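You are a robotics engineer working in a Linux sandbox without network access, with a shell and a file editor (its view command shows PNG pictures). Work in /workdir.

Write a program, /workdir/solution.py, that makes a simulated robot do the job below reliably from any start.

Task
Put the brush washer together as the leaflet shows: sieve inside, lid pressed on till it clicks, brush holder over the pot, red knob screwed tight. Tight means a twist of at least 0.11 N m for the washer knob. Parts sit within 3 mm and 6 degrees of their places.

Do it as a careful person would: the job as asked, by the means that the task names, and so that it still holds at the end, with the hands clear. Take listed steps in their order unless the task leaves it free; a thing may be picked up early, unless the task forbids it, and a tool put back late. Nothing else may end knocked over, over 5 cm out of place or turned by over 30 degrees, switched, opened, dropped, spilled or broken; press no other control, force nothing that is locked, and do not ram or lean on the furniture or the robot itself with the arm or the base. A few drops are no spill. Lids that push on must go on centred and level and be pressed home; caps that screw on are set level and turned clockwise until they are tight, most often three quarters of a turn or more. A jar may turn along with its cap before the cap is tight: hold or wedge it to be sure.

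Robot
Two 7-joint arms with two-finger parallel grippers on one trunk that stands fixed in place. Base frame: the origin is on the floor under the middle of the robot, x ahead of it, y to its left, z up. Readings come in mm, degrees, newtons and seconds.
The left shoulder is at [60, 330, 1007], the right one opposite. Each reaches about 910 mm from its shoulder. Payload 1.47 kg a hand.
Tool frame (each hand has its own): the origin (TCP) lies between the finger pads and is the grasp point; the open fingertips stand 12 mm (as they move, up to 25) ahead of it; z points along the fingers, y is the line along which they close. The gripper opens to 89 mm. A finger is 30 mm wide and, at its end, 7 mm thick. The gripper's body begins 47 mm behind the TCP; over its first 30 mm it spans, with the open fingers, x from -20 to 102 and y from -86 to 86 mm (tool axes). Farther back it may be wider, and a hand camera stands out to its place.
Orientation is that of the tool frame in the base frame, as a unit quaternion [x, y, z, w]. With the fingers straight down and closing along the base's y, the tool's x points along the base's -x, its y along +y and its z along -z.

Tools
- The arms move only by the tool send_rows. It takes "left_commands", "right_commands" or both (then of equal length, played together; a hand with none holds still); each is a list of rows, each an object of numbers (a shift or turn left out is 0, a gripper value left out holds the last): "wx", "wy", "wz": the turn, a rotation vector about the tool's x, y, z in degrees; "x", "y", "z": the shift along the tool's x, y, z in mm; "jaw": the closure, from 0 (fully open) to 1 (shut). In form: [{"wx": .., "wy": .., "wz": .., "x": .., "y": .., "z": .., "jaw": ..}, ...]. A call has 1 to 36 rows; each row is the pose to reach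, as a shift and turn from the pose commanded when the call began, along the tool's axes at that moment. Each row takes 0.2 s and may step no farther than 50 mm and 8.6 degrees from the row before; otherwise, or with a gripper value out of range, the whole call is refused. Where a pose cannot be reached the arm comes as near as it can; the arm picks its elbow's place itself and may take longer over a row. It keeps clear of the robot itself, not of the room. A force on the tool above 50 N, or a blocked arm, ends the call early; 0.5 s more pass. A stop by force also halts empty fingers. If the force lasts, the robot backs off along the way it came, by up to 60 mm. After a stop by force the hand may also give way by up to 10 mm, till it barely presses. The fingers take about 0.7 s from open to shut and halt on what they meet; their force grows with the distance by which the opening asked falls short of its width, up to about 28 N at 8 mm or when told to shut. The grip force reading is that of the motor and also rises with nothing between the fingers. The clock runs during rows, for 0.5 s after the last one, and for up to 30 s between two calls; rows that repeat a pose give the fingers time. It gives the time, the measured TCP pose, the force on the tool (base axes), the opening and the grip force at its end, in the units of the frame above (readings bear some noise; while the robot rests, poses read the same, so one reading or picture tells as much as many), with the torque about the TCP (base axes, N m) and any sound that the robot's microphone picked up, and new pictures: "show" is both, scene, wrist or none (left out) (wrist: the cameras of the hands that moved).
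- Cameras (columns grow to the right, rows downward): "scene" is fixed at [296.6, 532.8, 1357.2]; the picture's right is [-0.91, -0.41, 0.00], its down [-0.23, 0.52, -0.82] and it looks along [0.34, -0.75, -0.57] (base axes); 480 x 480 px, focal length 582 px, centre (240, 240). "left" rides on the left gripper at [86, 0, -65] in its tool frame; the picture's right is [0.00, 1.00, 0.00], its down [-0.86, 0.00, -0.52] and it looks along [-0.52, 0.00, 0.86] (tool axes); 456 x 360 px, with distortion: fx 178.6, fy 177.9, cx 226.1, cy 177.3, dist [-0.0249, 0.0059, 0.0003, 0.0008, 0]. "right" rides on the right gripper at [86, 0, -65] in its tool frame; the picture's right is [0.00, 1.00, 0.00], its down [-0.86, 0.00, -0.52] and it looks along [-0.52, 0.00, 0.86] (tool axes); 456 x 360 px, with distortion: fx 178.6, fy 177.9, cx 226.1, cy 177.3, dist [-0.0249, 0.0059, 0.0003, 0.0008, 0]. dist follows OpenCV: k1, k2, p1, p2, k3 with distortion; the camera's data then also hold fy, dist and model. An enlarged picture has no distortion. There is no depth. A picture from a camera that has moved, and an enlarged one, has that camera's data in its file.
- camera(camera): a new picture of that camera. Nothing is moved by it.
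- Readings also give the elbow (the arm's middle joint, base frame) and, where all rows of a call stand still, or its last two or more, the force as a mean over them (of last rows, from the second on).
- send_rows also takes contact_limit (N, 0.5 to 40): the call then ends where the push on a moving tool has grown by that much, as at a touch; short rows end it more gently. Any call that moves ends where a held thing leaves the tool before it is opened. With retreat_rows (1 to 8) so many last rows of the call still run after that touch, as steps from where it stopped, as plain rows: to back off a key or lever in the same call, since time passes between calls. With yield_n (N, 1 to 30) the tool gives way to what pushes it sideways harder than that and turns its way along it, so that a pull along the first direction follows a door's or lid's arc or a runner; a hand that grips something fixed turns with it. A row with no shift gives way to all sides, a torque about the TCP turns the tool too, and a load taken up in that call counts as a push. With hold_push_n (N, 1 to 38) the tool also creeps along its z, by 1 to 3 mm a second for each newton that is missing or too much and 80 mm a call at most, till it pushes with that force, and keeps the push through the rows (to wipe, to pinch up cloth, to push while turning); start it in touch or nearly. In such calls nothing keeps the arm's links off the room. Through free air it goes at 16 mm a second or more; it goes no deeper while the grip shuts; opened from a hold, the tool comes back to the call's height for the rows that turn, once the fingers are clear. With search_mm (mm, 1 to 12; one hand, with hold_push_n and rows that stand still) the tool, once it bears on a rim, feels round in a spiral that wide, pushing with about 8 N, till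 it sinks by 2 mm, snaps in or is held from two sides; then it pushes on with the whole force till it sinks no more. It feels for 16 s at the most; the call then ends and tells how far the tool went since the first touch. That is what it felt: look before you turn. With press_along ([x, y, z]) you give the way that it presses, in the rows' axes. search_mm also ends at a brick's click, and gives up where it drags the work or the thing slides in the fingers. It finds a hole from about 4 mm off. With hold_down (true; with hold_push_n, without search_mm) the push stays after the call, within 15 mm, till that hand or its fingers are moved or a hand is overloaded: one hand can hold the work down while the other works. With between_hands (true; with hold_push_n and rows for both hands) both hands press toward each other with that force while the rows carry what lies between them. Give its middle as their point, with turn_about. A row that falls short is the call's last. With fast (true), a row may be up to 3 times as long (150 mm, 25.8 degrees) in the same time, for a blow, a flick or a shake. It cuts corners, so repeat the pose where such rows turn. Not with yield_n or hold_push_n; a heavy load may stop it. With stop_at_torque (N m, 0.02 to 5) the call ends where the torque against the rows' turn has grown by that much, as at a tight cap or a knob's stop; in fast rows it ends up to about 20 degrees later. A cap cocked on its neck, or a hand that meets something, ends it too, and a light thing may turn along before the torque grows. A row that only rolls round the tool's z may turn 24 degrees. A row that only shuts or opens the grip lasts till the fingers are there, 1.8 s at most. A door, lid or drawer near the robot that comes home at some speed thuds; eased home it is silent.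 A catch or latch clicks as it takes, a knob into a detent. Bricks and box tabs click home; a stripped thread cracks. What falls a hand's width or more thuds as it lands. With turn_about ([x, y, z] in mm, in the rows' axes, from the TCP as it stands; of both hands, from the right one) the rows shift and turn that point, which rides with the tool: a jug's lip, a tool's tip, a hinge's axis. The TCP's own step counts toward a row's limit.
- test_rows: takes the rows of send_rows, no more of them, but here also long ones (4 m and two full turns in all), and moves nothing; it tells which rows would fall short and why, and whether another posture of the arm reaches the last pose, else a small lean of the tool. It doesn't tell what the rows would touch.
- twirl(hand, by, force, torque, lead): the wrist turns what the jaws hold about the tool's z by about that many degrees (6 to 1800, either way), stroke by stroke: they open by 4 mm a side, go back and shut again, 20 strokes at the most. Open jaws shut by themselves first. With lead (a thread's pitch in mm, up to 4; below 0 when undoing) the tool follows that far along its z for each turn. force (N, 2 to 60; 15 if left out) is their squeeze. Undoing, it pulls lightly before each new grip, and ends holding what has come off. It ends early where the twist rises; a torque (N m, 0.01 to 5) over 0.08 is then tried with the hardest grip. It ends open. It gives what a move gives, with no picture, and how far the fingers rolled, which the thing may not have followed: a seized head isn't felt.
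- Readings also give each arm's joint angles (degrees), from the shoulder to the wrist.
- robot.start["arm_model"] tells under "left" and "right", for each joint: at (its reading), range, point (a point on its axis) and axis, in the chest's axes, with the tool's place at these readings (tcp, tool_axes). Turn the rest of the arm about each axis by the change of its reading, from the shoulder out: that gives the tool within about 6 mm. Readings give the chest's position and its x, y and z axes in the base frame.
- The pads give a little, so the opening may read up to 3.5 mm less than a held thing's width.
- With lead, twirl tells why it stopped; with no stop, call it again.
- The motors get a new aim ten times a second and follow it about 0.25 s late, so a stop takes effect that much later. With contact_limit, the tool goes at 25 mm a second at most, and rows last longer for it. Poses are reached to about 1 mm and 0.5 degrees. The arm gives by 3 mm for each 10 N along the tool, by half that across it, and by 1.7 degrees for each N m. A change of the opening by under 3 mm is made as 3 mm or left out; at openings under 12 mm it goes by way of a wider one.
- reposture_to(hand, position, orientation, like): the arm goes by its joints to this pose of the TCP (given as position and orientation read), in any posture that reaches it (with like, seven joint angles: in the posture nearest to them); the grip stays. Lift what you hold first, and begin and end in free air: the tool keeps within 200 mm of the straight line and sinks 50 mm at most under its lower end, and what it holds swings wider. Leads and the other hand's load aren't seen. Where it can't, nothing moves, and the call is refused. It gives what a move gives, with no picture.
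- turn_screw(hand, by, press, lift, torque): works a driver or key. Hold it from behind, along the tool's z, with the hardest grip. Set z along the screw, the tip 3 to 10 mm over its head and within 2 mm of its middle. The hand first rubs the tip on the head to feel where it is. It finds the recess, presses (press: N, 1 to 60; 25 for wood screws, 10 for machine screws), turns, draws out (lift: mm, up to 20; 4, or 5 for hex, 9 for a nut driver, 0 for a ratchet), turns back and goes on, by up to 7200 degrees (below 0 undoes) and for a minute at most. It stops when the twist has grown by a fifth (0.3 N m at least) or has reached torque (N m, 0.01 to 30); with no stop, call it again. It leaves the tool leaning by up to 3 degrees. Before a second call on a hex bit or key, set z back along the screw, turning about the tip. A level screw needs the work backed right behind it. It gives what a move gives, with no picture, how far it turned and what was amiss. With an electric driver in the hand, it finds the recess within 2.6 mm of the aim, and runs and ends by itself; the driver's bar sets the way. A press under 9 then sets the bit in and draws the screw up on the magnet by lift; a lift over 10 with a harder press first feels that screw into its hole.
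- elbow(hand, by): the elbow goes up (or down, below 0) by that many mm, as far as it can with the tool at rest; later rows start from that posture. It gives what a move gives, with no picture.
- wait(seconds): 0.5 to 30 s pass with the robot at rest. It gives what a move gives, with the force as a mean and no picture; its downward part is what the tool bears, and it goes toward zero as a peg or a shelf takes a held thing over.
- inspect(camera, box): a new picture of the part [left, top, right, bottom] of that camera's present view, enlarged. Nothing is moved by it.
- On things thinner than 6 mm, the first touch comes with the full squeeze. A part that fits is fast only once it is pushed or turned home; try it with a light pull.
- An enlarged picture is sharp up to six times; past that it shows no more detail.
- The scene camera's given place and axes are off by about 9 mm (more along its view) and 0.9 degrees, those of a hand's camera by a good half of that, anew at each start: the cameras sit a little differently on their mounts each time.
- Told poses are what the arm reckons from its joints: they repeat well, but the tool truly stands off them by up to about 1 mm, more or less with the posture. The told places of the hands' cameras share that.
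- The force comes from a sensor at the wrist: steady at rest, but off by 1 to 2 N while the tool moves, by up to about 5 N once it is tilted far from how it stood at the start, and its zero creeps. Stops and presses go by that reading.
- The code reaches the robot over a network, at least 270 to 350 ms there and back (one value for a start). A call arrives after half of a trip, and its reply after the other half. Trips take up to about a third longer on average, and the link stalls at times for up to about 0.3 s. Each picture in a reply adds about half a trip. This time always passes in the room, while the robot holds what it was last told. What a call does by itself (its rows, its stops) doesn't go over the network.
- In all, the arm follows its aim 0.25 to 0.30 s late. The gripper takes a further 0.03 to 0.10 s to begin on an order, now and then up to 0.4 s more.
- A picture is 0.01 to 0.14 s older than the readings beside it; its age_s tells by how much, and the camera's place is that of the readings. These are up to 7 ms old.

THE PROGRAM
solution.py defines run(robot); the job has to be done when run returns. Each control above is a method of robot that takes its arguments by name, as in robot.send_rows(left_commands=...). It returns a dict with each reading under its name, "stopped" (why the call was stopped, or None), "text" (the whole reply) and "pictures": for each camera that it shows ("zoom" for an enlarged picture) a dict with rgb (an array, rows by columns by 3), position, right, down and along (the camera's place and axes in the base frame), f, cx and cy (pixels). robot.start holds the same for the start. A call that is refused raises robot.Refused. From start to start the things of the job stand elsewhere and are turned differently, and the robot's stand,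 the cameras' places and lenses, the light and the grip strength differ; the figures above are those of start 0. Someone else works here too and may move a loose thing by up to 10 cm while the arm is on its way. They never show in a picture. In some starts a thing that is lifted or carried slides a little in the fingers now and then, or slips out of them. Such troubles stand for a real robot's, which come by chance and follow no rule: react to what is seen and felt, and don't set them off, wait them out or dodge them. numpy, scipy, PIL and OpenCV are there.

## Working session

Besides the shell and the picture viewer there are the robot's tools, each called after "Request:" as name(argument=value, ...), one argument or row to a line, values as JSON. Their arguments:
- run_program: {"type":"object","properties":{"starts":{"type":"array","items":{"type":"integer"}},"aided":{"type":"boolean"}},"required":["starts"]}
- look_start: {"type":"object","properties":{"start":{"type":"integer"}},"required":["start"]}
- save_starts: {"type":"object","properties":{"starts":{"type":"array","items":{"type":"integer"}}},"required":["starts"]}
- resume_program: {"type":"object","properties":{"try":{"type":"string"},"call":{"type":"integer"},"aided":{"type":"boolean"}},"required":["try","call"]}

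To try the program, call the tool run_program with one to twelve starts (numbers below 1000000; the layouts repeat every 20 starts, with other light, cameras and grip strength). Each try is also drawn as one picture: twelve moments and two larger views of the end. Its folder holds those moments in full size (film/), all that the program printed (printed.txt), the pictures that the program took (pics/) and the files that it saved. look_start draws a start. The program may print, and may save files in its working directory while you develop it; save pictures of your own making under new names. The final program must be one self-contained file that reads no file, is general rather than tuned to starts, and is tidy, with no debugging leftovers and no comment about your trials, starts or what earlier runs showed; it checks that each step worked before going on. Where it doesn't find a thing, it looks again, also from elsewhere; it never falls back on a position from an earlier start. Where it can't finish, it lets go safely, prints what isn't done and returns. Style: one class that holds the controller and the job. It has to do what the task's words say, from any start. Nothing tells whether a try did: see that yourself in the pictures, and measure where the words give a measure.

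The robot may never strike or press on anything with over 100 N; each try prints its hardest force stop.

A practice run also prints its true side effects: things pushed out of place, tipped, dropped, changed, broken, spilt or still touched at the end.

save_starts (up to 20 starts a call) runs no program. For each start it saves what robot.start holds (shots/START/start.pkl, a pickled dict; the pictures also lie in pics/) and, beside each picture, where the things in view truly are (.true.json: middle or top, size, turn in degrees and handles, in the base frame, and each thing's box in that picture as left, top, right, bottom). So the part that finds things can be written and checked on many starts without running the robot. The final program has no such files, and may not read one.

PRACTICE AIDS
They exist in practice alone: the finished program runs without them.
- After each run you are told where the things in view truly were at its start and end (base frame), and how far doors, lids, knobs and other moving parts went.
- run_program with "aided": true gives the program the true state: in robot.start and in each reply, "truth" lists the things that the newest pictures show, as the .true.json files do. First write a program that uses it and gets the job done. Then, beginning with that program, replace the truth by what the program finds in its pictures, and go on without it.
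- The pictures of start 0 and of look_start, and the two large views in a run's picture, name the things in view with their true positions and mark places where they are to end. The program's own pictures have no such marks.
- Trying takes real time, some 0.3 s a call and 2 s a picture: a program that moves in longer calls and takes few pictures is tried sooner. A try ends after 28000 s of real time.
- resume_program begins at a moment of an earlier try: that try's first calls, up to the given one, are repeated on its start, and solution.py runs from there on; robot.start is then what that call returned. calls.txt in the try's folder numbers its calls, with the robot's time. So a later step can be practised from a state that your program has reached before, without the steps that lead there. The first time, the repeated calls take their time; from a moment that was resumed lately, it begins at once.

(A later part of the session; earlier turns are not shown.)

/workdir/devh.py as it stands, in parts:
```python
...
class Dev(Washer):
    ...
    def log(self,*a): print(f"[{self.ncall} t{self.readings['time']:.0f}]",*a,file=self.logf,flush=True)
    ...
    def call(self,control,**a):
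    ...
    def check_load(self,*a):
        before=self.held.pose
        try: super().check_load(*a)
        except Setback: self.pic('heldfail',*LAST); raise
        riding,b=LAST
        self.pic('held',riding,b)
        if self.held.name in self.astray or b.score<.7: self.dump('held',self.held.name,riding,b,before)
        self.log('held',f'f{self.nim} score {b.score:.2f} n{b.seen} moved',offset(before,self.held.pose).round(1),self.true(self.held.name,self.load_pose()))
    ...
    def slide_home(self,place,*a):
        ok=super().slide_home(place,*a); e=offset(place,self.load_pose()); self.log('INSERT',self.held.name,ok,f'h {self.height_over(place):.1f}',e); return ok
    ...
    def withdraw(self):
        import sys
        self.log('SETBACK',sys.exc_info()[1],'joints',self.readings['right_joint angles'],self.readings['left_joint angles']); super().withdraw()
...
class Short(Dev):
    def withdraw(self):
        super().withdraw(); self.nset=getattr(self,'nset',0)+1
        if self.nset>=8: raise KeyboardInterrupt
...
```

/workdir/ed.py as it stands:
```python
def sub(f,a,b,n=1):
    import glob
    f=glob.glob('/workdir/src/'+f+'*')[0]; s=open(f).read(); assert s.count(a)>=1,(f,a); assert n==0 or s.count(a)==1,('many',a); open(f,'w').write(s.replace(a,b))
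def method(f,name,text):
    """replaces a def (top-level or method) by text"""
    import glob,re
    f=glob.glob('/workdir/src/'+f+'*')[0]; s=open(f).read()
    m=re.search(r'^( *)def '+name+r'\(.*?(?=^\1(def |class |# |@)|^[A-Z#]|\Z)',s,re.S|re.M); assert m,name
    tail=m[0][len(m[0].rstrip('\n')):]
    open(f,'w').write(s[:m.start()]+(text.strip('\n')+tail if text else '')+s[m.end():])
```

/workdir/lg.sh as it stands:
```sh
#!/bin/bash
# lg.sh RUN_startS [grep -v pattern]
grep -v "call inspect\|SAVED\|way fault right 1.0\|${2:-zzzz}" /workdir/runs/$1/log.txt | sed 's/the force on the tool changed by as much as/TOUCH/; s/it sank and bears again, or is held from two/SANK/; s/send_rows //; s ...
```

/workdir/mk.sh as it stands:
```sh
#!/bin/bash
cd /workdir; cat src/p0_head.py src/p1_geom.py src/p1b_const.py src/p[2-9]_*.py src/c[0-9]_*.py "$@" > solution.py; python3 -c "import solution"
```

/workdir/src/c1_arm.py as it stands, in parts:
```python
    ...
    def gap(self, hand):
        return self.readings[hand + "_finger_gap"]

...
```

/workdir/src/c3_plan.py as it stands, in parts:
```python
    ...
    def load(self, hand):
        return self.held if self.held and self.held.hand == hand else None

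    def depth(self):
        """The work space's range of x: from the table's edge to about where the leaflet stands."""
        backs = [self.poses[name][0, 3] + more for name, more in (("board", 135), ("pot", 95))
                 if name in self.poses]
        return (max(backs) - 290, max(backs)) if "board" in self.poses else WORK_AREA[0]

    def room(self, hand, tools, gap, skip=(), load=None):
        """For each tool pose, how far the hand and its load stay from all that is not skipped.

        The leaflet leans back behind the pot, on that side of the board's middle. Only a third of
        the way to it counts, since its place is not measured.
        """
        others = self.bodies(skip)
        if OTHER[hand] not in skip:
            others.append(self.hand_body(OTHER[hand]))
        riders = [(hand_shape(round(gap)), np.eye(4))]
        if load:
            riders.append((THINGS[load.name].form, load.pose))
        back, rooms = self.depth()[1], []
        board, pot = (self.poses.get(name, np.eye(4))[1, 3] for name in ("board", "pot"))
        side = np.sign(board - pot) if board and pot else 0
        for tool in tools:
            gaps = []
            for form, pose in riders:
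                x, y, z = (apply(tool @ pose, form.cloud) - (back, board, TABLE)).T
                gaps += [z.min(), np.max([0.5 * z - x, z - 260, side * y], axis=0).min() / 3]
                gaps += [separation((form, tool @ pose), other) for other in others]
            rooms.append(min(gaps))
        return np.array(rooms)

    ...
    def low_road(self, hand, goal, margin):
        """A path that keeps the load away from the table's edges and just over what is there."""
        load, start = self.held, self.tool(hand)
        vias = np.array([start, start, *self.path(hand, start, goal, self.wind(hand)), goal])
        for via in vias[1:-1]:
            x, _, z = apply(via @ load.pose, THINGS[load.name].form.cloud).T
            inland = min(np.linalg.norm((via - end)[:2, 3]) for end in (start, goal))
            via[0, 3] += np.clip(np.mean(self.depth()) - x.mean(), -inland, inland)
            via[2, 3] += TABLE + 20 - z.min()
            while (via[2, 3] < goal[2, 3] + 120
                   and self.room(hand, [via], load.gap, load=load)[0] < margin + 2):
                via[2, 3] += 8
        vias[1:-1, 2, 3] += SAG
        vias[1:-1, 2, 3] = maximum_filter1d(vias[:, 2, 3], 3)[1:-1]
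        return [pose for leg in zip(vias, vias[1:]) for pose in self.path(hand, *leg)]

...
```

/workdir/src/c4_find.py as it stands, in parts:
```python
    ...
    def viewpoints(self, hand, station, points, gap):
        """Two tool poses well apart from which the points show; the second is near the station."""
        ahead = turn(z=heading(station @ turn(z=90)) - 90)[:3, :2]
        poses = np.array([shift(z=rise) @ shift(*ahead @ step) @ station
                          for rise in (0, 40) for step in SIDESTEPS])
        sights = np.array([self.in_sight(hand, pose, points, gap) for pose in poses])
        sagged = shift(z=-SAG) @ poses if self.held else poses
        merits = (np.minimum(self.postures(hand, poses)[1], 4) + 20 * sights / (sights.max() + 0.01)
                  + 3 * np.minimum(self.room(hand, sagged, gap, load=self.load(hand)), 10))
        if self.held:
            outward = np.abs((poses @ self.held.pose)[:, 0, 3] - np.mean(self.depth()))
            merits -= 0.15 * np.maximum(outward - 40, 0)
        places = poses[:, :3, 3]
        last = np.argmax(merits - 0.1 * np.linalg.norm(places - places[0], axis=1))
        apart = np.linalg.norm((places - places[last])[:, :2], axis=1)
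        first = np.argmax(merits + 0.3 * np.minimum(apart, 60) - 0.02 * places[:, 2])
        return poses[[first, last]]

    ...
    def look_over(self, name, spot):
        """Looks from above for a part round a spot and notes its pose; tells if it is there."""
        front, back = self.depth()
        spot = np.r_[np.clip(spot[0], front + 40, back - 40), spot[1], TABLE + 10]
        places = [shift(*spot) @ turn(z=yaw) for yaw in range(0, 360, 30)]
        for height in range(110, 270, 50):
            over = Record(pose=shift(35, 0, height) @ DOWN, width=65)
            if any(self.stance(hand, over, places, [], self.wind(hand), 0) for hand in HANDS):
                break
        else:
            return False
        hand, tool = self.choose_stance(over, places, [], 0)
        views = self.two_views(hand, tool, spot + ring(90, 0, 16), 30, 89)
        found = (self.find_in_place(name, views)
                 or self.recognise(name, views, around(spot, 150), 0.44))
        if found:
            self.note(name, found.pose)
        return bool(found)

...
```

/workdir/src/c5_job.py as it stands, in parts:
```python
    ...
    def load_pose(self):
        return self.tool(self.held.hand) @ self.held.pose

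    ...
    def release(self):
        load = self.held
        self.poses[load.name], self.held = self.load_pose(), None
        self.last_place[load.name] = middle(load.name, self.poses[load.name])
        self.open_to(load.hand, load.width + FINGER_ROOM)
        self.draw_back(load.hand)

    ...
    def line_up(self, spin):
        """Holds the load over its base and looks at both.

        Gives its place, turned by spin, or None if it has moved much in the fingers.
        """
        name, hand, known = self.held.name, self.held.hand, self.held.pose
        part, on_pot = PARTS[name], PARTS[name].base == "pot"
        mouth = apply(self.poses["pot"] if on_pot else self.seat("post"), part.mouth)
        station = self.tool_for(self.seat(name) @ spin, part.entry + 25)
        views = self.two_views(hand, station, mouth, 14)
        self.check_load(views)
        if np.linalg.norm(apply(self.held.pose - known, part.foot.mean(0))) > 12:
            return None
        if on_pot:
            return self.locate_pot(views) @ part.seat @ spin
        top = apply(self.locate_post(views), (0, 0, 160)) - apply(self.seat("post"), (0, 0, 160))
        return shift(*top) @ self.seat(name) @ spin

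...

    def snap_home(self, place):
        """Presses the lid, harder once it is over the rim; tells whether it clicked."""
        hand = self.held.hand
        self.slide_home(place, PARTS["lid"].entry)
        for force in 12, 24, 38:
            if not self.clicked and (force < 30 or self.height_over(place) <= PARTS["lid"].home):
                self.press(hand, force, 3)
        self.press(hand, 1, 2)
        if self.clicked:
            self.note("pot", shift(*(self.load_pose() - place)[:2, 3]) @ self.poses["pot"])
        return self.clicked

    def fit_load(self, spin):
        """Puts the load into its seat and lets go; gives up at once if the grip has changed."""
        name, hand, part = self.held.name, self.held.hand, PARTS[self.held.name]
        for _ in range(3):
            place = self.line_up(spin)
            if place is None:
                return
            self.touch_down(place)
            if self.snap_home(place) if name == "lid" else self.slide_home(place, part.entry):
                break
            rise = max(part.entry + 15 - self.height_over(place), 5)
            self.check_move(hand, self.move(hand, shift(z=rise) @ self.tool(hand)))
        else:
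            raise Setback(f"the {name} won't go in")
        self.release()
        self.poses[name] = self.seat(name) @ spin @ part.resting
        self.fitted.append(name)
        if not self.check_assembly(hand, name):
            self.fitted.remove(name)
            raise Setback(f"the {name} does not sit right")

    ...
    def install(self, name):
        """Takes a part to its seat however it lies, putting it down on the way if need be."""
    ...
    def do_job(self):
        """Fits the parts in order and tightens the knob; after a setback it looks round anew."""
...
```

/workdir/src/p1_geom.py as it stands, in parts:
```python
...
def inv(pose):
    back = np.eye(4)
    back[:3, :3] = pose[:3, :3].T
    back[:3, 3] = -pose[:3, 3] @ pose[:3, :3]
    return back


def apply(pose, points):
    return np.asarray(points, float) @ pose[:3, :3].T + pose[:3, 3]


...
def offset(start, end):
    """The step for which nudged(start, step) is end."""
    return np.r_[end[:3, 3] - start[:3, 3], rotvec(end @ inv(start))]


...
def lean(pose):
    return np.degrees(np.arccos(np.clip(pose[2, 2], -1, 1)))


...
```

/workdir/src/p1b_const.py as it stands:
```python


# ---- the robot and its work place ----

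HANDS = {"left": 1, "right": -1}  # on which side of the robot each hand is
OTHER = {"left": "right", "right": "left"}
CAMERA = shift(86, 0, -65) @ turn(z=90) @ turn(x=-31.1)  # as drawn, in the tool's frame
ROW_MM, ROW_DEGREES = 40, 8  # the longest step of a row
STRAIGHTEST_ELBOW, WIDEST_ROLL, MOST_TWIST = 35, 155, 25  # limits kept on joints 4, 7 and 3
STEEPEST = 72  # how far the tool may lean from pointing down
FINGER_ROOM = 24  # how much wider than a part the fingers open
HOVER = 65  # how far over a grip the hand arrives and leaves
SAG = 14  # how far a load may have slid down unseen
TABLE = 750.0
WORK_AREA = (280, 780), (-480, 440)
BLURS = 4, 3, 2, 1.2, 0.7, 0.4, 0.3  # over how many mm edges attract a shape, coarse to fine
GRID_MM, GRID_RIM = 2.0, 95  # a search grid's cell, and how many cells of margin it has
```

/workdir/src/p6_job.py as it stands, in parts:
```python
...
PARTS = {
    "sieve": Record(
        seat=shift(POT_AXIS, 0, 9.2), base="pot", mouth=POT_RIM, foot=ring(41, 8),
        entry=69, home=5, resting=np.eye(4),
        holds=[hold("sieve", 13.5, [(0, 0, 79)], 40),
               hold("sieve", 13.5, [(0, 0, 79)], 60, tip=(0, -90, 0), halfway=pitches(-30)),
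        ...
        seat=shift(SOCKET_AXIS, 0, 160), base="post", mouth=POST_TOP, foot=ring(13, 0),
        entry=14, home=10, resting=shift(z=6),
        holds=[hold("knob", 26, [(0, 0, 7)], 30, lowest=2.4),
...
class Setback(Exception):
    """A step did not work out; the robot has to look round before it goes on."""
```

```bash
cd /workdir && cat src/p3_vision.py; sed -n '1,/^def track/p' src/p5_search.py; cat st.py
```

```text
# ---- fitting shapes to pictures ----

def project(view, points):
    """Pixels and depths of base-frame points."""
    local = apply(inv(view.pose), points)
    depths = np.maximum(local[..., 2], 1.0)
    return local[..., :2] / depths[..., None] * view.f + view.centre, depths


def framed(view, pixels, margin=2):
    last = np.array(view.rgb.shape[1::-1]) - 1
    return np.all((pixels > margin) & (pixels < last - margin), axis=-1)


def sample(image, pixels):
    return cv2.remap(image, pixels.astype(np.float32), None, cv2.INTER_LINEAR,
                     borderMode=cv2.BORDER_REPLICATE)


def make_view(picture, pose, hands=()):
    """A picture with its camera's pose, its colour gradients and the hands that it may show."""
    smooth = cv2.GaussianBlur(picture["rgb"].astype(np.float32), (0, 0), 0.8)
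    slopes = [cv2.Sobel(smooth, cv2.CV_32F, x, 1 - x, scale=1 / 8) for x in (1, 0)]
    grain = np.percentile(np.linalg.norm(slopes[0], axis=2), 35)
    return Record(pose=pose, f=picture["f"], centre=np.array([picture["cx"], picture["cy"]]) - 0.5,
                  rgb=smooth, slopes=slopes, grain=max(grain, 0.4), colours=colour_maps(smooth),
                  hands=list(hands), open=None, slack=(0.4, 0.08))


def visible_edges(view, form, pose, others):
    """The shape's edge points that the view shows, and their directions."""
    eye = view.pose[:3, 3]
    points, ways = edges(form, apply(inv(pose), eye))
    places = apply(pose, points)
    keep = framed(view, project(view, places)[0])
    keep &= np.abs(np.sum(unit(places - eye) * (ways @ pose[:3, :3].T), axis=1)) < 0.97
    keep[keep] = unhidden(places[keep], eye, [(form, pose), *others, *view.hands])
    return points[keep], ways[keep]


def match_edges(view, places, ways, reach):
    """Looks across projected edges; gives their pixels and normals, and the edges found there."""
    pixels = project(view, places)[0]
    along = unit(project(view, places + 0.1 * ways)[0] - pixels)
    normals = along[:, ::-1] * (1, -1)
    steps = np.arange(-reach - 1, reach + 2)
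    grid = pixels[:, None] + steps[:, None] * normals[:, None]
    right, down = (sum(sample(slope, grid + side * along[:, None]) for side in (-1.5, 0, 1.5)) / 3
                   for slope in view.slopes)
    across, astray = (np.linalg.norm(right * way[:, :1, None] + down * way[:, 1:, None], axis=2)
                      for way in (normals, along))
    before, here, after = across[:, :-2], across[:, 1:-1], across[:, 2:]
    strength = np.maximum(here - 2 * astray[:, 1:-1] - view.grain, 0)
    strength *= (here > before) & (here >= after) & framed(view, grid[:, 1:-1], 1)
    offsets = steps[1:-1] + 0.5 * (after - before) / np.maximum(2 * here - before - after, 1e-6)
    weights = strength / (strength + 3 * view.grain + 0.15 * strength.max(1, keepdims=True))
    best = np.argsort(-weights, axis=1)[:, :5]
    return Record(pixels=pixels, normals=normals, offsets=np.take_along_axis(offsets, best, 1),
                  weights=np.take_along_axis(weights, best, 1))


def pulls(gaps, weights, blur):
    """How far each edge point is drawn by the edges near it, and how firmly."""
    shares = weights * np.exp(-0.5 * np.minimum(gaps / blur, 20) ** 2)
    total = shares.sum(1)
    return (shares * gaps).sum(1) / (total + 1e-9), total / (total + 0.15) * shares.max(1) ** 0.5


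def pixel_slopes(view, places, normals, origin):
    """How pixels move along their normals as the places are nudged about origin."""
    local = apply(inv(view.pose), places)
    sideways = np.c_[normals, -np.sum(normals * local[:, :2], axis=1) / local[:, 2]]
    slopes = sideways * (view.f / local[:, 2:]) @ view.pose[:3, :3].T
    return np.c_[slopes, np.radians(np.cross(places - origin, slopes))]


def edge_equations(match, places, origin):
    """Normal equations for the steps of view, shape and stretch that put places on their edges."""
    view, normals = match.view, match.normals
    moved = np.sum((project(view, places)[0] - match.pixels) * normals, axis=1)
    gaps, trust = pulls(match.offsets - moved[:, None], match.weights, match.width)
    trust *= min(1, 100 / len(places)) / match.width ** 2
    own = pixel_slopes(view, places, normals, origin)
    slopes = np.c_[-pixel_slopes(view, places, normals, view.pose[:3, 3]), own,
                   own[:, 1] * (places[:, 1] - origin[1])]
    return slopes.T * trust @ slopes, slopes.T @ (trust * gaps)


def fit(views, form, pose, slack, blurs, others=(), pivot=(0, 0, 0)):
    """Moves a shape till its edges lie on those in the views; the views give a little too.

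    slack is how far it may well shift (mm), turn about the pivot in it (degrees) and stretch along
    y (a share). blurs are the distances (mm) over which edges attract, round by round. The score
    is the share of the edges that were found.
    """
    views = [changed(view) for view in views]
    body, stretch = Record(pose=pose @ shift(*pivot)), 0.0
    movers = [*views, body]
    anchors = [mover.pose for mover in movers]
    prior = np.hstack([*(np.repeat(view.slack, 3) for view in views), [*slack, 1e-6][:7]]) ** -2.0

    def placed(points):
        return (points - pivot) @ body.pose[:3, :3].T * (1, 1 + stretch, 1) + body.pose[:3, 3]

    for blur in blurs:
        matches = []
        for number, view in enumerate(views):
            points, ways = visible_edges(view, form, body.pose @ inv(shift(*pivot)), others)
            if len(points) < 8:
                continue
            places, ways = placed(points), ways @ body.pose[:3, :3].T
            width = max(blur * view.f / np.median(project(view, places)[1]), 0.8)
            matches.append(changed(match_edges(view, places, ways, int(2.5 * width + 3)),
                                   view=view, points=points, width=width,
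                                   index=np.r_[6 * number:6 * number + 6, -7:0]))
        for _ in range(3):
            returns = [offset(mover.pose, anchor) for mover, anchor in zip(movers, anchors)]
            normal, wanted = np.diag(prior), prior * np.hstack([*returns, -stretch])
            for match in matches:
                left, right = edge_equations(match, placed(match.points), body.pose[:3, 3])
                normal[np.ix_(match.index, match.index)] += left
                wanted[match.index] += right
            steps = np.linalg.solve(normal, wanted)
            stretch += steps[-1]
            for mover, step in zip(movers, steps[:-1].reshape(-1, 6)):
                mover.pose = nudged(mover.pose, step)
    hits = [(match.weights * (np.abs(match.offsets) < match.width + 0.4)).max(1) > 0.25
            for match in matches]
    return Record(form=form, pose=body.pose @ inv(shift(*pivot)), views=views,
                  seen=sum(map(len, hits)), score=np.concatenate(hits).mean() if hits else 0.0)


# ---- searching pictures for things ----

def colour_maps(rgb):
    """For each colour, how much every pixel has it; the bright tablecloth counts as white."""
    pixels = rgb.reshape(-1, 3)[::7]
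    brightness = pixels.min(1)
    white = np.median(pixels[brightness >= np.percentile(brightness, 85)], axis=0)
    red, green, blue = np.moveaxis(rgb / white + 0.02, 2, 0)
    top, least = np.max([red, green, blue], axis=0), np.min([red, green, blue], axis=0)
    redness, warmth = (red - green) / (red + green), (red - blue) / (red + blue)

    def ramp(value, off, on):
        return np.clip((value - off) / (on - off), 0, 1).astype(np.float32)

    return {"blue": ramp(warmth, -0.08, -0.2), "red": ramp(redness, 0.24, 0.34),
            "not red": ramp(redness, 0.34, 0.24),
            "brown": ramp(warmth, 0.08, 0.18) * ramp(redness, 0.38, 0.3),
            "dark": ramp(top, 0.6, 0.42) * ramp(top - least, 0.12, 0.06),
            "grey": ramp(1 - least / top, 0.3, 0.18) * ramp(top, 0.25, 0.4)}


def tint(views, name, pose, others):
    """How well the views show the thing's own colours where it would have them."""
    shares = []
    for view, (hue, spots) in product(views, THINGS[name].colours.items()):
        if hue == "not red":
            continue
        places = apply(pose, spots)
        pixels = project(view, places)[0]
        keep = framed(view, pixels) & unhidden(places, view.pose[:3, 3], [*others, *view.hands])
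        shares += list(sample(view.colours[hue], pixels[None])[0, keep])
    return np.mean(shares) if shares else 0.0


def open_pixels(view):
    """A map that is 1 where no hand is in the picture."""
    height, width = view.rgb.shape[:2]
    grid = np.meshgrid(np.linspace(0, width, 57), np.linspace(0, height, 45))
    pixels = np.dstack(grid).reshape(-1, 2)
    rays = unit(np.c_[(pixels - view.centre) / view.f, np.ones(len(pixels))])
    free = unhidden(apply(view.pose, 260 * rays), view.pose[:3, 3], view.hands)
    free = cv2.erode(free.reshape(45, 57).astype(np.float32), np.ones((3, 3), np.uint8))
    return cv2.resize(free, (width, height))


def around(point, reach):
    return [(at - reach, at + reach) for at in point[:2]]


def level_maps(views, grid, height):
    """What the views show on a level plane: edges by their direction (0 to 7), and colours."""
    points = np.dstack([grid, np.full(grid.shape[:2], height)])
    sums, total = {}, 0.05
    for view in views:
        pixels = project(view, points)[0]
        weight = framed(view, pixels) * sample(view.open, pixels)
        flat = sample(view.rgb, pixels)
        along_x, along_y = (cv2.Sobel(flat, cv2.CV_32F, k, 1 - k, scale=1 / 8) for k in (0, 1))
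        slopes = [np.linalg.norm(np.cos(a) * along_y - np.sin(a) * along_x, axis=2)
                  for a in np.arange(8) * np.pi / 8]
        maps = {name: sample(image, pixels) for name, image in view.colours.items()}
        for k in range(8):
            edge = np.maximum(slopes[k] - 2 * slopes[k - 4] - view.grain, 0)
            edge = (edge / (edge + 8 + 2 * view.grain)).astype(np.float32)
            maps[k] = cv2.blur(cv2.dilate(edge, np.ones((2, 2), np.uint8)), (2, 2), anchor=(0, 0))
        sums = {key: sums.get(key, 0) + weight * image for key, image in maps.items()}
        total = total + weight
    return {key: np.pad(image / total, GRID_RIM).astype(np.float32) for key, image in sums.items()}


def top_edges(name, rest):
    """Evenly spread points on the level edges that a thing shows from above, and their ways."""
    form, eye = form_of(name, rest), apply(inv(rest), 1500 * UP)
    points, ways = edges(form, eye)
    keep = unhidden(points, eye, [(form, np.eye(4))]) & (np.abs(ways @ rest[2, :3]) < 0.6)
    points, ways = points[keep], ways[keep]
    keep = np.unique(np.round(points / 7), axis=0, return_index=True)[1]
    keep = keep[np.linspace(0, len(keep) - 1, min(len(keep), 70)).astype(int)]
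    return points[keep], ways[keep]


def candidates(views, name, rests, area, floor):
    """The poses in which a thing that rests on the floor fits the views best, with their scores."""
    for view in views:
        if view.open is None:
            view.open = open_pixels(view)
    grid = np.dstack(np.meshgrid(*(np.arange(*span, GRID_MM) for span in area), indexing="ij"))
    rows, columns = grid.shape[:2]
    colours = THINGS[name].colours
    spots, hues = np.vstack(list(colours.values())), [hue for hue in colours for _ in colours[hue]]
    levels, found = {}, []

    def mean_of(points, keys):
        """For each cell of the grid, the mean of the maps of these keys at these offsets."""
        total = np.zeros((rows, columns), np.float32)
        for point, key in zip(points, keys):
            level = 6 * round(point[2] / 6)
            if level not in levels:
                levels[level] = level_maps(views, grid, floor + level)
            i, j = np.round(point[:2] / GRID_MM).astype(int) + GRID_RIM
            total += levels[level][key][i:i + rows, j:j + columns]
        return total / len(points)

    for rest in rests:
        points, ways = top_edges(name, rest)
        step = np.degrees(4 / np.linalg.norm(apply(rest, points)[:, :2], axis=1).max())
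        round_from_above = THINGS[name].period == 0 and abs(rest[2, 2]) > 0.99
        best, best_yaw = np.zeros((2, rows, columns), np.float32)
        for yaw in [0] if round_from_above else np.arange(0, 360, step):
            pose = turn(z=yaw) @ rest
            turned = ways @ pose[:3, :3].T
            bins = np.round(np.arctan2(turned[:, 1], turned[:, 0]) * 8 / np.pi).astype(int) % 8
            score = mean_of(apply(pose, points), bins) * mean_of(apply(pose, spots), hues)
            best_yaw[score > best] = yaw
            best = np.maximum(best, score)
        for _ in range(3):
            i, j = np.unravel_index(best.argmax(), best.shape)
            found.append((best[i, j], shift(*grid[i, j], floor) @ turn(z=best_yaw[i, j]) @ rest))
            best[max(i - 8, 0):i + 9, max(j - 8, 0):j + 9] = 0
    return found


def track(name, form, views, pose, pads, askew, handicap):
import sys,glob
from PIL import Image, ImageDraw
d=sys.argv[1]; fs=[f for k in sys.argv[2:] for f in sorted(glob.glob(f'runs/{d}*/f{int(k):03d}_*.jpg'))]
ims=[Image.open(f) for f in fs]
cols=2 if len(ims)>3 else 1
w=max(i.width for i in ims)
W=Image.new('RGB',(w*cols,360*((len(ims)+cols-1)//cols)))
for k,(i,f) in enumerate(zip(ims,fs)):
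    ImageDraw.Draw(i).text((3,3),f[5:],fill=(255,0,255)); W.paste(i,(k%cols*w,k//cols*360))
W.save('v/a.png')
```

```bash
cd /workdir && python3 st.py 045_start199 21 22 29; sed -n 1,30p t_load.py; cat t_rec2.py
```

```text
"""t_load.py name n : perturbs the in-hand guess of dumped views and checks that check_load gets back"""
import sys,glob,pickle,time,importlib
import solution as S
from solution import *
np.set_printoptions(precision=1,suppress=True,linewidth=170)
def revive(v):
    v.rgb=v.rgb.astype(np.float32); v.slopes=[cv2.Sobel(v.rgb,cv2.CV_32F,x,1-x,scale=1/8) for x in(1,0)]; v.colours=None; v.open=None; return v
class M(Washer):
    def __init__(s,d,pose):
        s.d=d; s.V=d['views']; s.form,s.level=s.V[0].hands[0]; s.mount={d['hand']:inv(s.level)@s.V[0].pose}
        s.g=2*abs(s.form.prisms[5].middle[1])-7
        s.held=Record(name=d['name'],hand=d['hand'],pose=pose,gap=s.g,width=s.g); s.astray=set(); s.poses={}
    def tool(s,h): return s.d['tools'][h]
    def gap(s,h): return s.g
    def look(s,*a): 
        s.n=getattr(s,'n',0)+1
        return s.V[0] if s.n==1 else None
name=sys.argv[1]; N=int(sys.argv[2]); rng=np.random.default_rng(1); errs=[]; t0=time.time()
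files=sorted(glob.glob(f'runs/02[3-9]*/d*_held_{name}.pkl')+glob.glob(f'runs/0[3-9]*/d*_held_{name}.pkl'))
for f in files[::int(sys.argv[3]) if len(sys.argv)>3 else 1]:
    d=pickle.load(open(f,'rb')); d['views']=[revive(v) for v in d['views']]
    if not d['views'][0].hands: continue
    level=d['views'][0].hands[0][1]; true=inv(level)@d['pose']; out=[]
    foot=PARTS[name].foot.mean(0)
    for k in range(N+1):
        m=M(d,true); pads=shift(z=fingertip(m.g)-8)
        tilt,slide=(0,0) if k==0 else (rng.uniform(-9,9),rng.choice([0,rng.uniform(0,6)]))
        m.held.pose=inv(level)@shift(z=-slide)@level@pads@turn(y=tilt)@inv(pads)@true
        try: m.check_load(d['views'][1:]); e=apply(m.held.pose,foot)-apply(true,foot); sc=1
        except Setback: e=np.full(3,99.); sc=0
"""t_rec2.py names [glob] : offline recognition of fallen parts"""
import pickle,glob,sys,time
from solution import *
import dv
from dv import revive,NAMES
np.set_printoptions(precision=1,suppress=True,linewidth=170)
class R: pass
names=sys.argv[1].split(','); pat=sys.argv[2:] or ['runs/021_*/survey0.pkl','runs/02[3-9]_*/rec*.pkl']
V='-v' in pat
for f in [f for p in pat for f in sorted(glob.glob(p))]:
    d=pickle.load(open(f,'rb'))
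    if d.get('name') and d['name'] not in names: continue
    views=[revive(v) for v in d['views']]; close=len(views)<3
    for v in views: v.slack=(.4,.08) if close else (.7,.25)
    r=R(); r.start=pickle.load(open('shots/0/start.pkl','rb')); w=Washer(r); T=dv.truth(d['truth'])
    w.poses={k:T[k] for k in('pot','board') if k in T} if 'name' not in d else dict(d['poses'])
    if 'board' not in w.poses: w.poses['board']=d['poses']['board']
    w.fitted=d.get('fitted',[]); w.astray=set(PARTS); line=f[5:].replace('.pkl','').replace('start','s')
    for t in d['truth']:
        n=NAMES.get(t['name'])
        if n not in names or (t['centre'][2]<700 and 'name' not in d) or n!=d.get('name',n): continue
        t0=time.time(); b=w.find_in_place(n,views) or w.recognise(n,views,*[around(np.array(t['centre']) if t['centre'][2]>700 else views[0].pose[:3,3],150),.44]*close)
        if not b: line+=f" | {n} NONE true {t['tilt']}"; continue
        P=apply(b.pose,b.form.cloud); e=middle(n,b.pose)-t['centre']; bad=np.linalg.norm(e)>9 or abs(lean(b.pose)-t['tilt'])>15
        line+=f""" | {n} {"BAD" if bad else "ok"} s{b.score:.2f} r{b.rank:.2f} e{np.linalg.norm(e):.0f} l{lean(b.pose):.0f}/{t['tilt']} {time.time()-t0:.0f}s"""
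        if bad: line+=f" at {middle(n,b.pose)} true {t['centre']}"
    print(line,flush=True)
```

View /workdir/v/a.png

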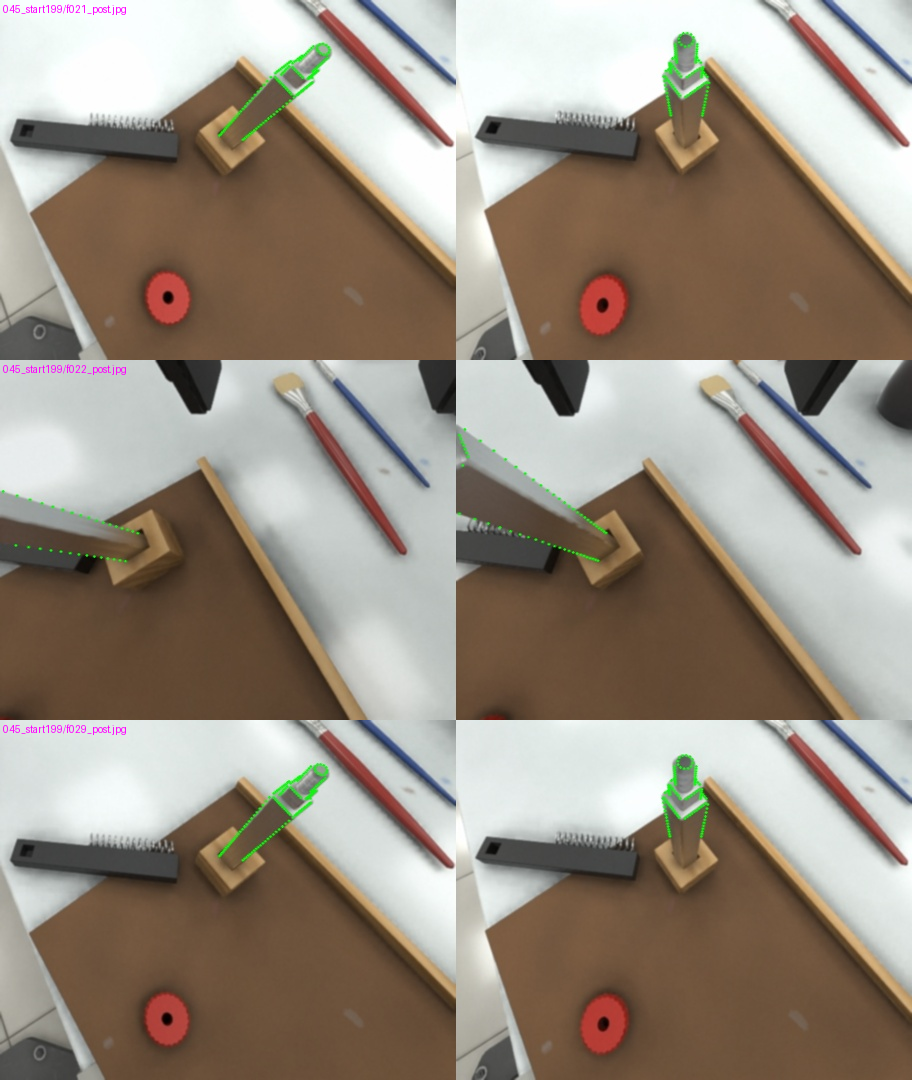

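```bash
cd /workdir && cat runs/045_start199/printed.txt | head -20; sed -n '98,116p' runs/045_start199/calls.txt | cut -c1-150; W=230 ./lg.sh 045_start199 zzzz | awk -F'[][ ]' '$2>=86 && $2<=125' | grep "call\|survey\|way" ; python3 st.py 045_start199 17 18 19
```

```text
Done: the washer is put together.
98 170.8 s inspect
99 195.7 s send_rows
100 198.9 s send_rows
101 199.3 s inspect
102 201.5 s send_rows
103 201.9 s inspect
104 212.9 s send_rows
105 214.9 s reposture_to
106 218.6 s send_rows
107 219.0 s inspect
108 221.3 s send_rows
109 221.8 s inspect
110 224.5 s send_rows
111 224.8 s inspect
112 226.6 s reposture_to
113 228.5 s send_rows
114 228.8 s inspect
115 237.7 s send_rows
116 241.6 s send_rows
[88 t158] call left TOUCH F [0.0, 0.0, 0.1] at 471.7,217.1,931.1 y-87.4 l179.7 gap 5.7 h 44.5
[98 t168] survey board 432.6,114.5,750.0 y-88.7 l0.0 | pot 416.3,-177.5,750.0 y-179.2 l0.0 | holder 384.6,268.3,754.3 y149.4 l4.6 | knob 374.7,167.0,756.5 y-0.0 l3.4 | sieve 432.3,-176.6,759.2 y-179.2 l0.5 | lid 432.6,-177.3,818.1
[105 t215] call reposture_to left F [0.4, -0.1, 0.2] at 349.7,470.5,1060.0 y-120.0 l180.0 gap 88.4
[112 t227] call reposture_to left F [0.1, 0.0, -0.1] at 410.8,193.9,949.5 y-88.5 l179.4 gap 35.9
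[117 t244] call reposture_to right F [-0.1, -0.1, 0.2] at 351.4,-471.3,1058.3 y120.3 l179.7 gap 88.9
[124 t248] survey board 413.6,111.4,750.0 y-84.3 l0.0 | pot 416.8,-176.6,750.0 y-179.1 l0.0 | holder 362.3,268.2,755.0 y143.2 l2.5 | knob 355.3,160.0,756.4 y-0.1 l2.6 | sieve 432.8,-175.6,759.2 y-179.1 l0.5 | lid 433.2,-176.3,818.
```

View /workdir/v/a.png

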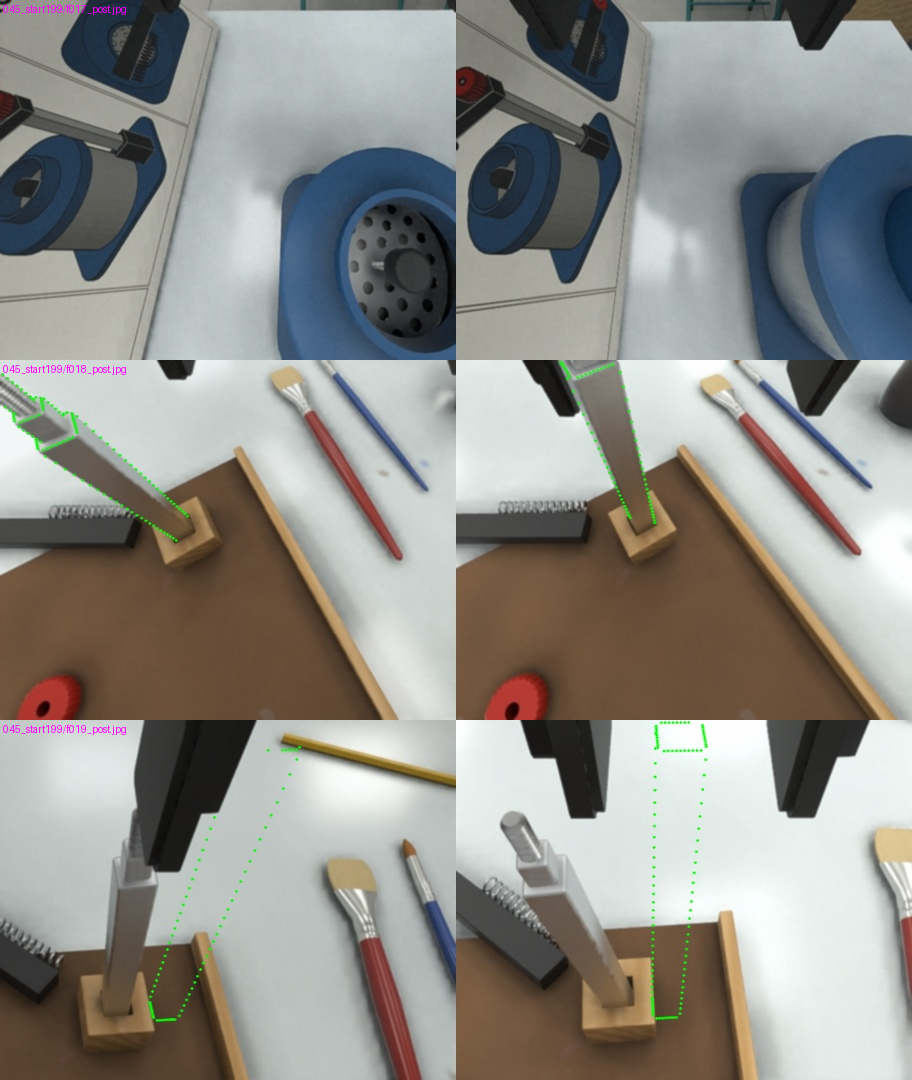

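```bash
cd /workdir && cat e12.py; cat ed.py; grep -h "SAVED" runs/045_start166/log.txt runs/045_start169/log.txt runs/045_start199/log.txt; python3 - <<'E'
from ed import *
sub('p5_','''    """How well the views show the thing's own colours where it would have them."""
    shares = []
''','''    """How well the views show the thing's own colours; a standing post mirrors what is round it."""
    if name == "post" and lean(pose) < 45:
        return 1.0
    shares = []
''')
sub('c4_','''        for height in range(110, 270, 50):''','''        for height in range(210 if name == "post" else 110, 270, 50):''')
sub('c3_','''    def room(self, hand''','''    def lane(self):
        """The x along which loads are carried, well back from the table's edge."""
        return np.mean(self.depth()) + 30

    def room(self, hand''')
sub('c3_','np.clip(np.mean(self.depth()) - x.mean(), -inland, inland)','np.clip(self.lane() - x.mean(), -inland, inland)')
sub('c4_','[:, 0, 3] - np.mean(self.depth()))','[:, 0, 3] - self.lane())')
sub('p6_','entry=14, home=10,','entry=14, home=7.5,')
sub('c5_','''    def snap_home(self, place):''','''    def slip_on(self, place):
        """Feels the knob onto its stud, and looks whether it has not swung aside instead."""
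        if not self.slide_home(place, PARTS["knob"].entry):
            return False
        self.check_load()
        return lean(self.load_pose()) < 7

    def snap_home(self, place):''')
sub('c5_','''            if self.snap_home(place) if name == "lid" else self.slide_home(place, part.entry):
                break
''','''            if {"lid": self.snap_home, "knob": self.slip_on}.get(name, self.slide_home)(place):
                break
''')
E
grep -n "slide_home" src/*.py devh.py
```

```text
RESUME='/workdir/runs/042_start157/state_before_holder.pkl'
def run(robot):
    w=Dev(robot)
    try: w.install('holder')
    except Exception: traceback.print_exc()
    w.call('camera',camera='scene')
def sub(f,a,b,n=1):
    import glob
    f=glob.glob('/workdir/src/'+f+'*')[0]; s=open(f).read(); assert s.count(a)>=1,(f,a); assert n==0 or s.count(a)==1,('many',a); open(f,'w').write(s.replace(a,b))
def method(f,name,text):
    """replaces a def (top-level or method) by text"""
    import glob,re
    f=glob.glob('/workdir/src/'+f+'*')[0]; s=open(f).read()
    m=re.search(r'^( *)def '+name+r'\(.*?(?=^\1(def |class |# |@)|^[A-Z#]|\Z)',s,re.S|re.M); assert m,name
    tail=m[0][len(m[0].rstrip('\n')):]
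    open(f,'w').write(s[:m.start()]+(text.strip('\n')+tail if text else '')+s[m.end():])
[10 t7] SAVED before_sieve
[40 t70] SAVED before_lid
[70 t125] SAVED before_post
[96 t177] SAVED before_holder
[122 t225] SAVED before_knob
[146 t262] SAVED before_knob
[186 t334] SAVED before_knob
[216 t398] SAVED before_tighten
[10 t6] SAVED before_sieve
[41 t76] SAVED before_lid
[70 t130] SAVED before_post
[98 t182] SAVED before_holder
[129 t246] SAVED before_knob
[158 t299] SAVED before_knob
[187 t367] SAVED before_knob
[228 t452] SAVED before_tighten
[241 t469] SAVED before_knob
[271 t529] SAVED before_tighten
[10 t7] SAVED before_sieve
[41 t61] SAVED before_sieve
[47 t80] SAVED before_lid
[77 t138] SAVED before_post
[98 t168] SAVED before_post
[124 t248] SAVED before_post
[150 t310] SAVED before_post
[176 t372] SAVED before_post
[202 t436] SAVED before_post
[228 t499] SAVED before_post
[262 t570] SAVED before_holder
[290 t629] SAVED before_knob
[318 t681] SAVED before_tighten
src/c5_job.py:86:        if in_block and not (touched and self.slide_home(place, 25)):
src/c5_job.py:130:    def slide_home(self, place, entry):
src/c5_job.py:151:        if not self.slide_home(place, PARTS["knob"].entry):
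src/c5_job.py:159:        self.slide_home(place, PARTS["lid"].entry)
src/c5_job.py:176:            if {"lid": self.snap_home, "knob": self.slip_on}.get(name, self.slide_home)(place):
devh.py:110:    def slide_home(self,place,*a):
devh.py:111:        ok=super().slide_home(place,*a); e=offset(place,self.load_pose()); self.log('INSERT',self.held.name,ok,f'h {self.height_over(place):.1f}',e); return ok
```

```bash
cd /workdir && python3 - <<'E'
from ed import *
method('c5_','slip_on','')
sub('c5_','''            if {"lid": self.snap_home, "knob": self.slip_on}.get(name, self.slide_home)(place):
                break
''','''            if self.snap_home(place) if name == "lid" else self.slide_home(place, part.entry):
                break
''')
sub('c5_','''won't go in")
        self.release()
''','''won't go in")
        if name == "knob":
            self.check_load()
            if lean(self.load_pose()) > 7:
                raise Setback("the knob has swung aside on the stud")
        self.release()
''')
sub('c5_','''        if np.linalg.norm(apply(self.held.pose - known, part.foot.mean(0))) > 12:
            return None
''','''        slid = np.linalg.norm(apply(self.held.pose - known, part.foot.mean(0)))
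        if slid > 12 or np.linalg.norm(offset(known, self.held.pose)[3:]) > 15:
            return None
''')
E
sed -n 126,182p src/c5_job.py
cat > e12.py <<'E'
RESUME='/workdir/runs/045_start169/state_r.pkl'
def run(robot):
    w=Dev(robot)
    try: w.install('knob')
    except Exception: traceback.print_exc(); w.log('CRASH',traceback.format_exc()[-200:])
    w.call('camera',camera='scene')
E
ls runs/045_start169/*.pkl | xargs -n1 basename | tr '\n' ' '
```

```text
            self.check_move(hand, reply)
        if not self.creep(hand, self.tool_for(place, -8), 1.2, contact_limit=4)["stopped"]:
            raise Setback(f"nothing takes the {self.held.name}")
        self.check_grip(hand)

    def slide_home(self, place, entry):
        """Feels round where the load has caught, entry over its place; tells whether it is home.

        It is first tried step by step along the line of sight, in which the camera tells places
        least well. That spares it the rubbing, which may swing it in the fingers or drag the post.
        """
        hand, home = self.held.hand, PARTS[self.held.name].home
        ahead = unit(np.cross(UP, self.tool(hand)[:3, 1]))
        for step in () if self.held.name == "lid" else (1.7, -1.7, 3.4, -3.4, 5.1, -5.1, 0):
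            if self.height_over(place) > entry - 3:
                aim = shift(*step * ahead) @ place
                self.follow(hand, [shift(z=5) @ self.tool(hand), self.tool_for(aim, entry + 6)])
                self.creep(hand, self.tool_for(aim, -8), 1.2, contact_limit=4)
        if self.height_over(place) > max(entry - 6, home):
            self.press(hand, 8, 0.4, search_mm=3.5)
        if home < self.height_over(place) < entry - 5:
            self.press(hand, 10, 4, yield_n=2)
        return self.height_over(place) <= home

    def snap_home(self, place):
        """Presses the lid, harder once it is over the rim; tells whether it clicked."""
        hand = self.held.hand
        self.slide_home(place, PARTS["lid"].entry)
        for force in 12, 24, 38:
            if not self.clicked and (force < 30 or self.height_over(place) <= PARTS["lid"].home):
                self.press(hand, force, 3)
        self.press(hand, 1, 2)
        if self.clicked:
            self.note("pot", shift(*(self.load_pose() - place)[:2, 3]) @ self.poses["pot"])
        return self.clicked

    def fit_load(self, spin):
        """Puts the load into its seat and lets go; gives up at once if the grip has changed."""
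        name, hand, part = self.held.name, self.held.hand, PARTS[self.held.name]
        for _ in range(3):
            place = self.line_up(spin)
            if place is None:
                return
            self.touch_down(place)
            if self.snap_home(place) if name == "lid" else self.slide_home(place, part.entry):
                break
            rise = max(part.entry + 15 - self.height_over(place), 5)
            self.check_move(hand, self.move(hand, shift(z=rise) @ self.tool(hand)))
        else:
            raise Setback(f"the {name} won't go in")
        if name == "knob":
            self.check_load()
            if lean(self.load_pose()) > 7:
                raise Setback("the knob has swung aside on the stud")
        self.release()
        self.poses[name] = self.seat(name) @ spin @ part.resting
        self.fitted.append(name)
d003_held_sieve.pkl d011_held_lid.pkl d031_held_knob.pkl d033_fit_knob.pkl d035_fit_knob.pkl d036_fit_knob.pkl d037_held_knob.pkl d039_fit_knob.pkl d041_fit_knob.pkl d042_fit_knob.pkl d043_held_knob.pkl d044_held_knob.pkl d047_fit_knob.pkl d048_fit_knob.pkl d050_fit_knob.pkl d052_fit_knob.pkl d053_fit_knob.pkl d054_held_knob.pkl d055_held_knob.pkl d058_fit_knob.pkl d059_fit_knob.pkl d061_fit_knob.pkl d066_fit_knob.pkl d068_fit_knob.pkl rec158_knob.pkl rec163_knob.pkl rec187_knob.pkl rec192_knob.pkl rec241_knob.pkl rec246_knob.pkl state_before_holder.pkl state_before_knob.pkl state_before_lid.pkl state_before_post.pkl state_before_sieve.pkl state_before_tighten.pkl 
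```

```bash
cd /workdir && ls runs/045_start166/*held_knob.pkl; cat > e13.py <<'E'
CASES={169:('045_start169','d044'),166:('045_start166','d038')}
RESUME=None
def run(robot):
    global RESUME
    case=169 if abs(robot.start.get('left_finger_gap',0)-25.6)<1 else 166
    d,f=CASES[case]; RESUME=f'/workdir/runs/{d}/state_before_knob.pkl'
    w=Dev(robot); D=pickle.load(open(f'/workdir/runs/{d}/{f}_held_knob.pkl','rb'))
    level=D['views'][0].hands[0][1]; h=D['hand']; w.poses.pop('knob',None)
    w.held=Record(name='knob',hand=h,width=26,gap=w.gap(h),setbacks=0,pose=inv(level)@D['pose'])
    try:
        w.log('before',lean(w.load_pose())); w.check_load(); w.log('after',lean(w.load_pose()))
        if lean(w.load_pose())>7: raise Setback('swung')
    except Setback as e:
        w.astray.add('knob'); w.withdraw(); w.do_job()
    w.log('END',w.fitted,w.tight)
E
./mk.sh devh.py e13.py
```

```text
runs/045_start166/d037_held_knob.pkl
runs/045_start166/d038_held_knob.pkl
runs/045_start166/d047_held_knob.pkl
runs/045_start166/d048_held_knob.pkl
```

Request:
resume_program(
  try="045_start169",
  call=222,
  aided=true,
)

```text
start 169: the program ran to its end; ended at 446 s after 1 calls; force stops 0; side effects: bw knob is still touched; picture: runs/046_start169/film.png
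truly, at the start (base frame, mm): brush washer pot middle [469.0, -169.0, 789.0], turned 94.0 degrees; washer sieve middle [528.0, 138.0, 800.0], turned -88.0 degrees; washer post middle [526.0, 226.0, 839.0], turned -88.0 degrees; brush holder middle [380.0, 198.0, 761.0], turned -76.0 degrees; splash lid middle [459.0, 31.0, 770.0], turned -88.0 degrees; washer knob middle [487.0, 259.0, 763.0], turned 33.0 degrees; washer parts board middle [490.0, 124.0, 765.0], turned -88.0 degrees; wide 26 mm flat paintbrush middle [644.0, 230.0, 756.0], turned 87.0 degrees; brush washer leaflet middle [712.0, -144.0, 883.0], turned -90.0 degrees; 6 mm round paintbrush middle [693.0, 255.0, 754.0], turned 89.0 degrees; plastic cup middle [784.0, 189.0, 786.0], turned -120.0 degrees; water mister trigger middle [870.0, 60.0, 930.0], turned to -0.0 degrees (shut 0.0, open 20.0)
truly, at the end (base frame, mm): brush washer pot middle [469.0, -169.0, 789.0], turned 94.0 degrees; washer sieve middle [470.0, -183.0, 803.0], turned -143.0 degrees; washer post middle [466.0, -116.0, 841.0], turned -176.0 degrees; brush holder middle [477.0, -166.0, 898.0], turned 94.0 degrees; splash lid middle [470.0, -185.0, 832.0], turned -116.0 degrees; washer knob middle [464.0, -106.0, 926.0], turned 14.0 degrees; brush washer leaflet middle [712.0, -144.0, 883.0], turned -90.0 degrees; washer parts board middle [491.0, 124.0, 765.0], turned -88.0 degrees; wide 26 mm flat paintbrush middle [644.0, 230.0, 756.0], turned 87.0 degrees; water mister middle [870.0, 30.0, 862.0], turned -90.0 degrees; water mister trigger middle [870.0, 60.0, 930.0], turned to -0.0 degrees (shut 0.0, open 20.0)
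truly, parts that move: water mister trigger turns from 0 (shut) to 20 (open) degrees: -0 at the start, -0 to -0 on the way, -0 at the end
```

```bash
cd /workdir && W=200 ./lg.sh 046_start169 zzzz; python3 st.py 046_start169 1
```

```text
[241 t445] before 0.08165101797541822
[242 t445] held f50 score 0.81 n68 moved [-1.1 0. 0.5 0.1 -2.4 -0.1] ERR [ 0.12 -7.72 2.13] yaw -0.0 tilt 0
[242 t445] after 2.326617825032871
[242 t445] END ['sieve', 'lid', 'post', 'holder'] FalseTraceback (most recent call last):
  File "/workdir/st.py", line 6, in <module>
    w=max(i.width for i in ims)
ValueError: max() iterable argument is empty
```

View /workdir/v/a.png

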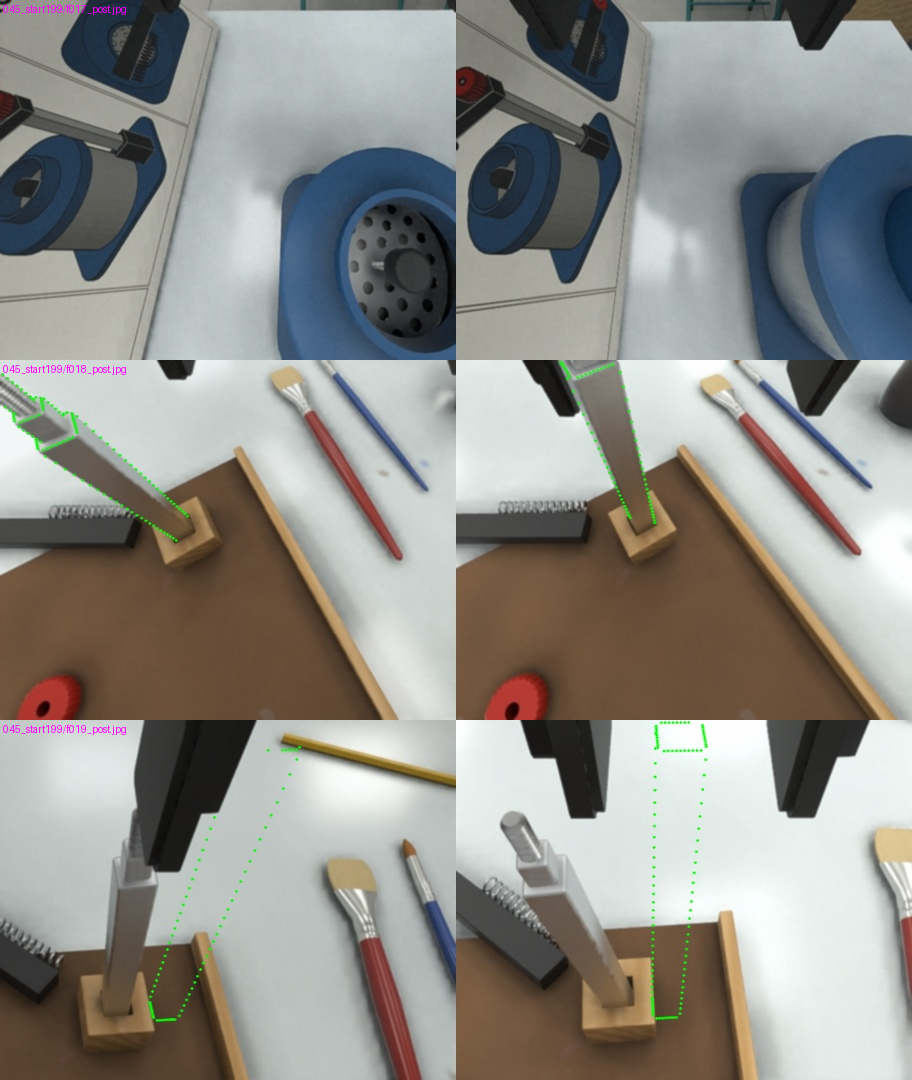

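```bash
cd /workdir && python3 st.py 046_start169 50 && cp v/a.png v/b.png && python3 st.py 045_start169 43 44 45
```

```text
(no output)
```

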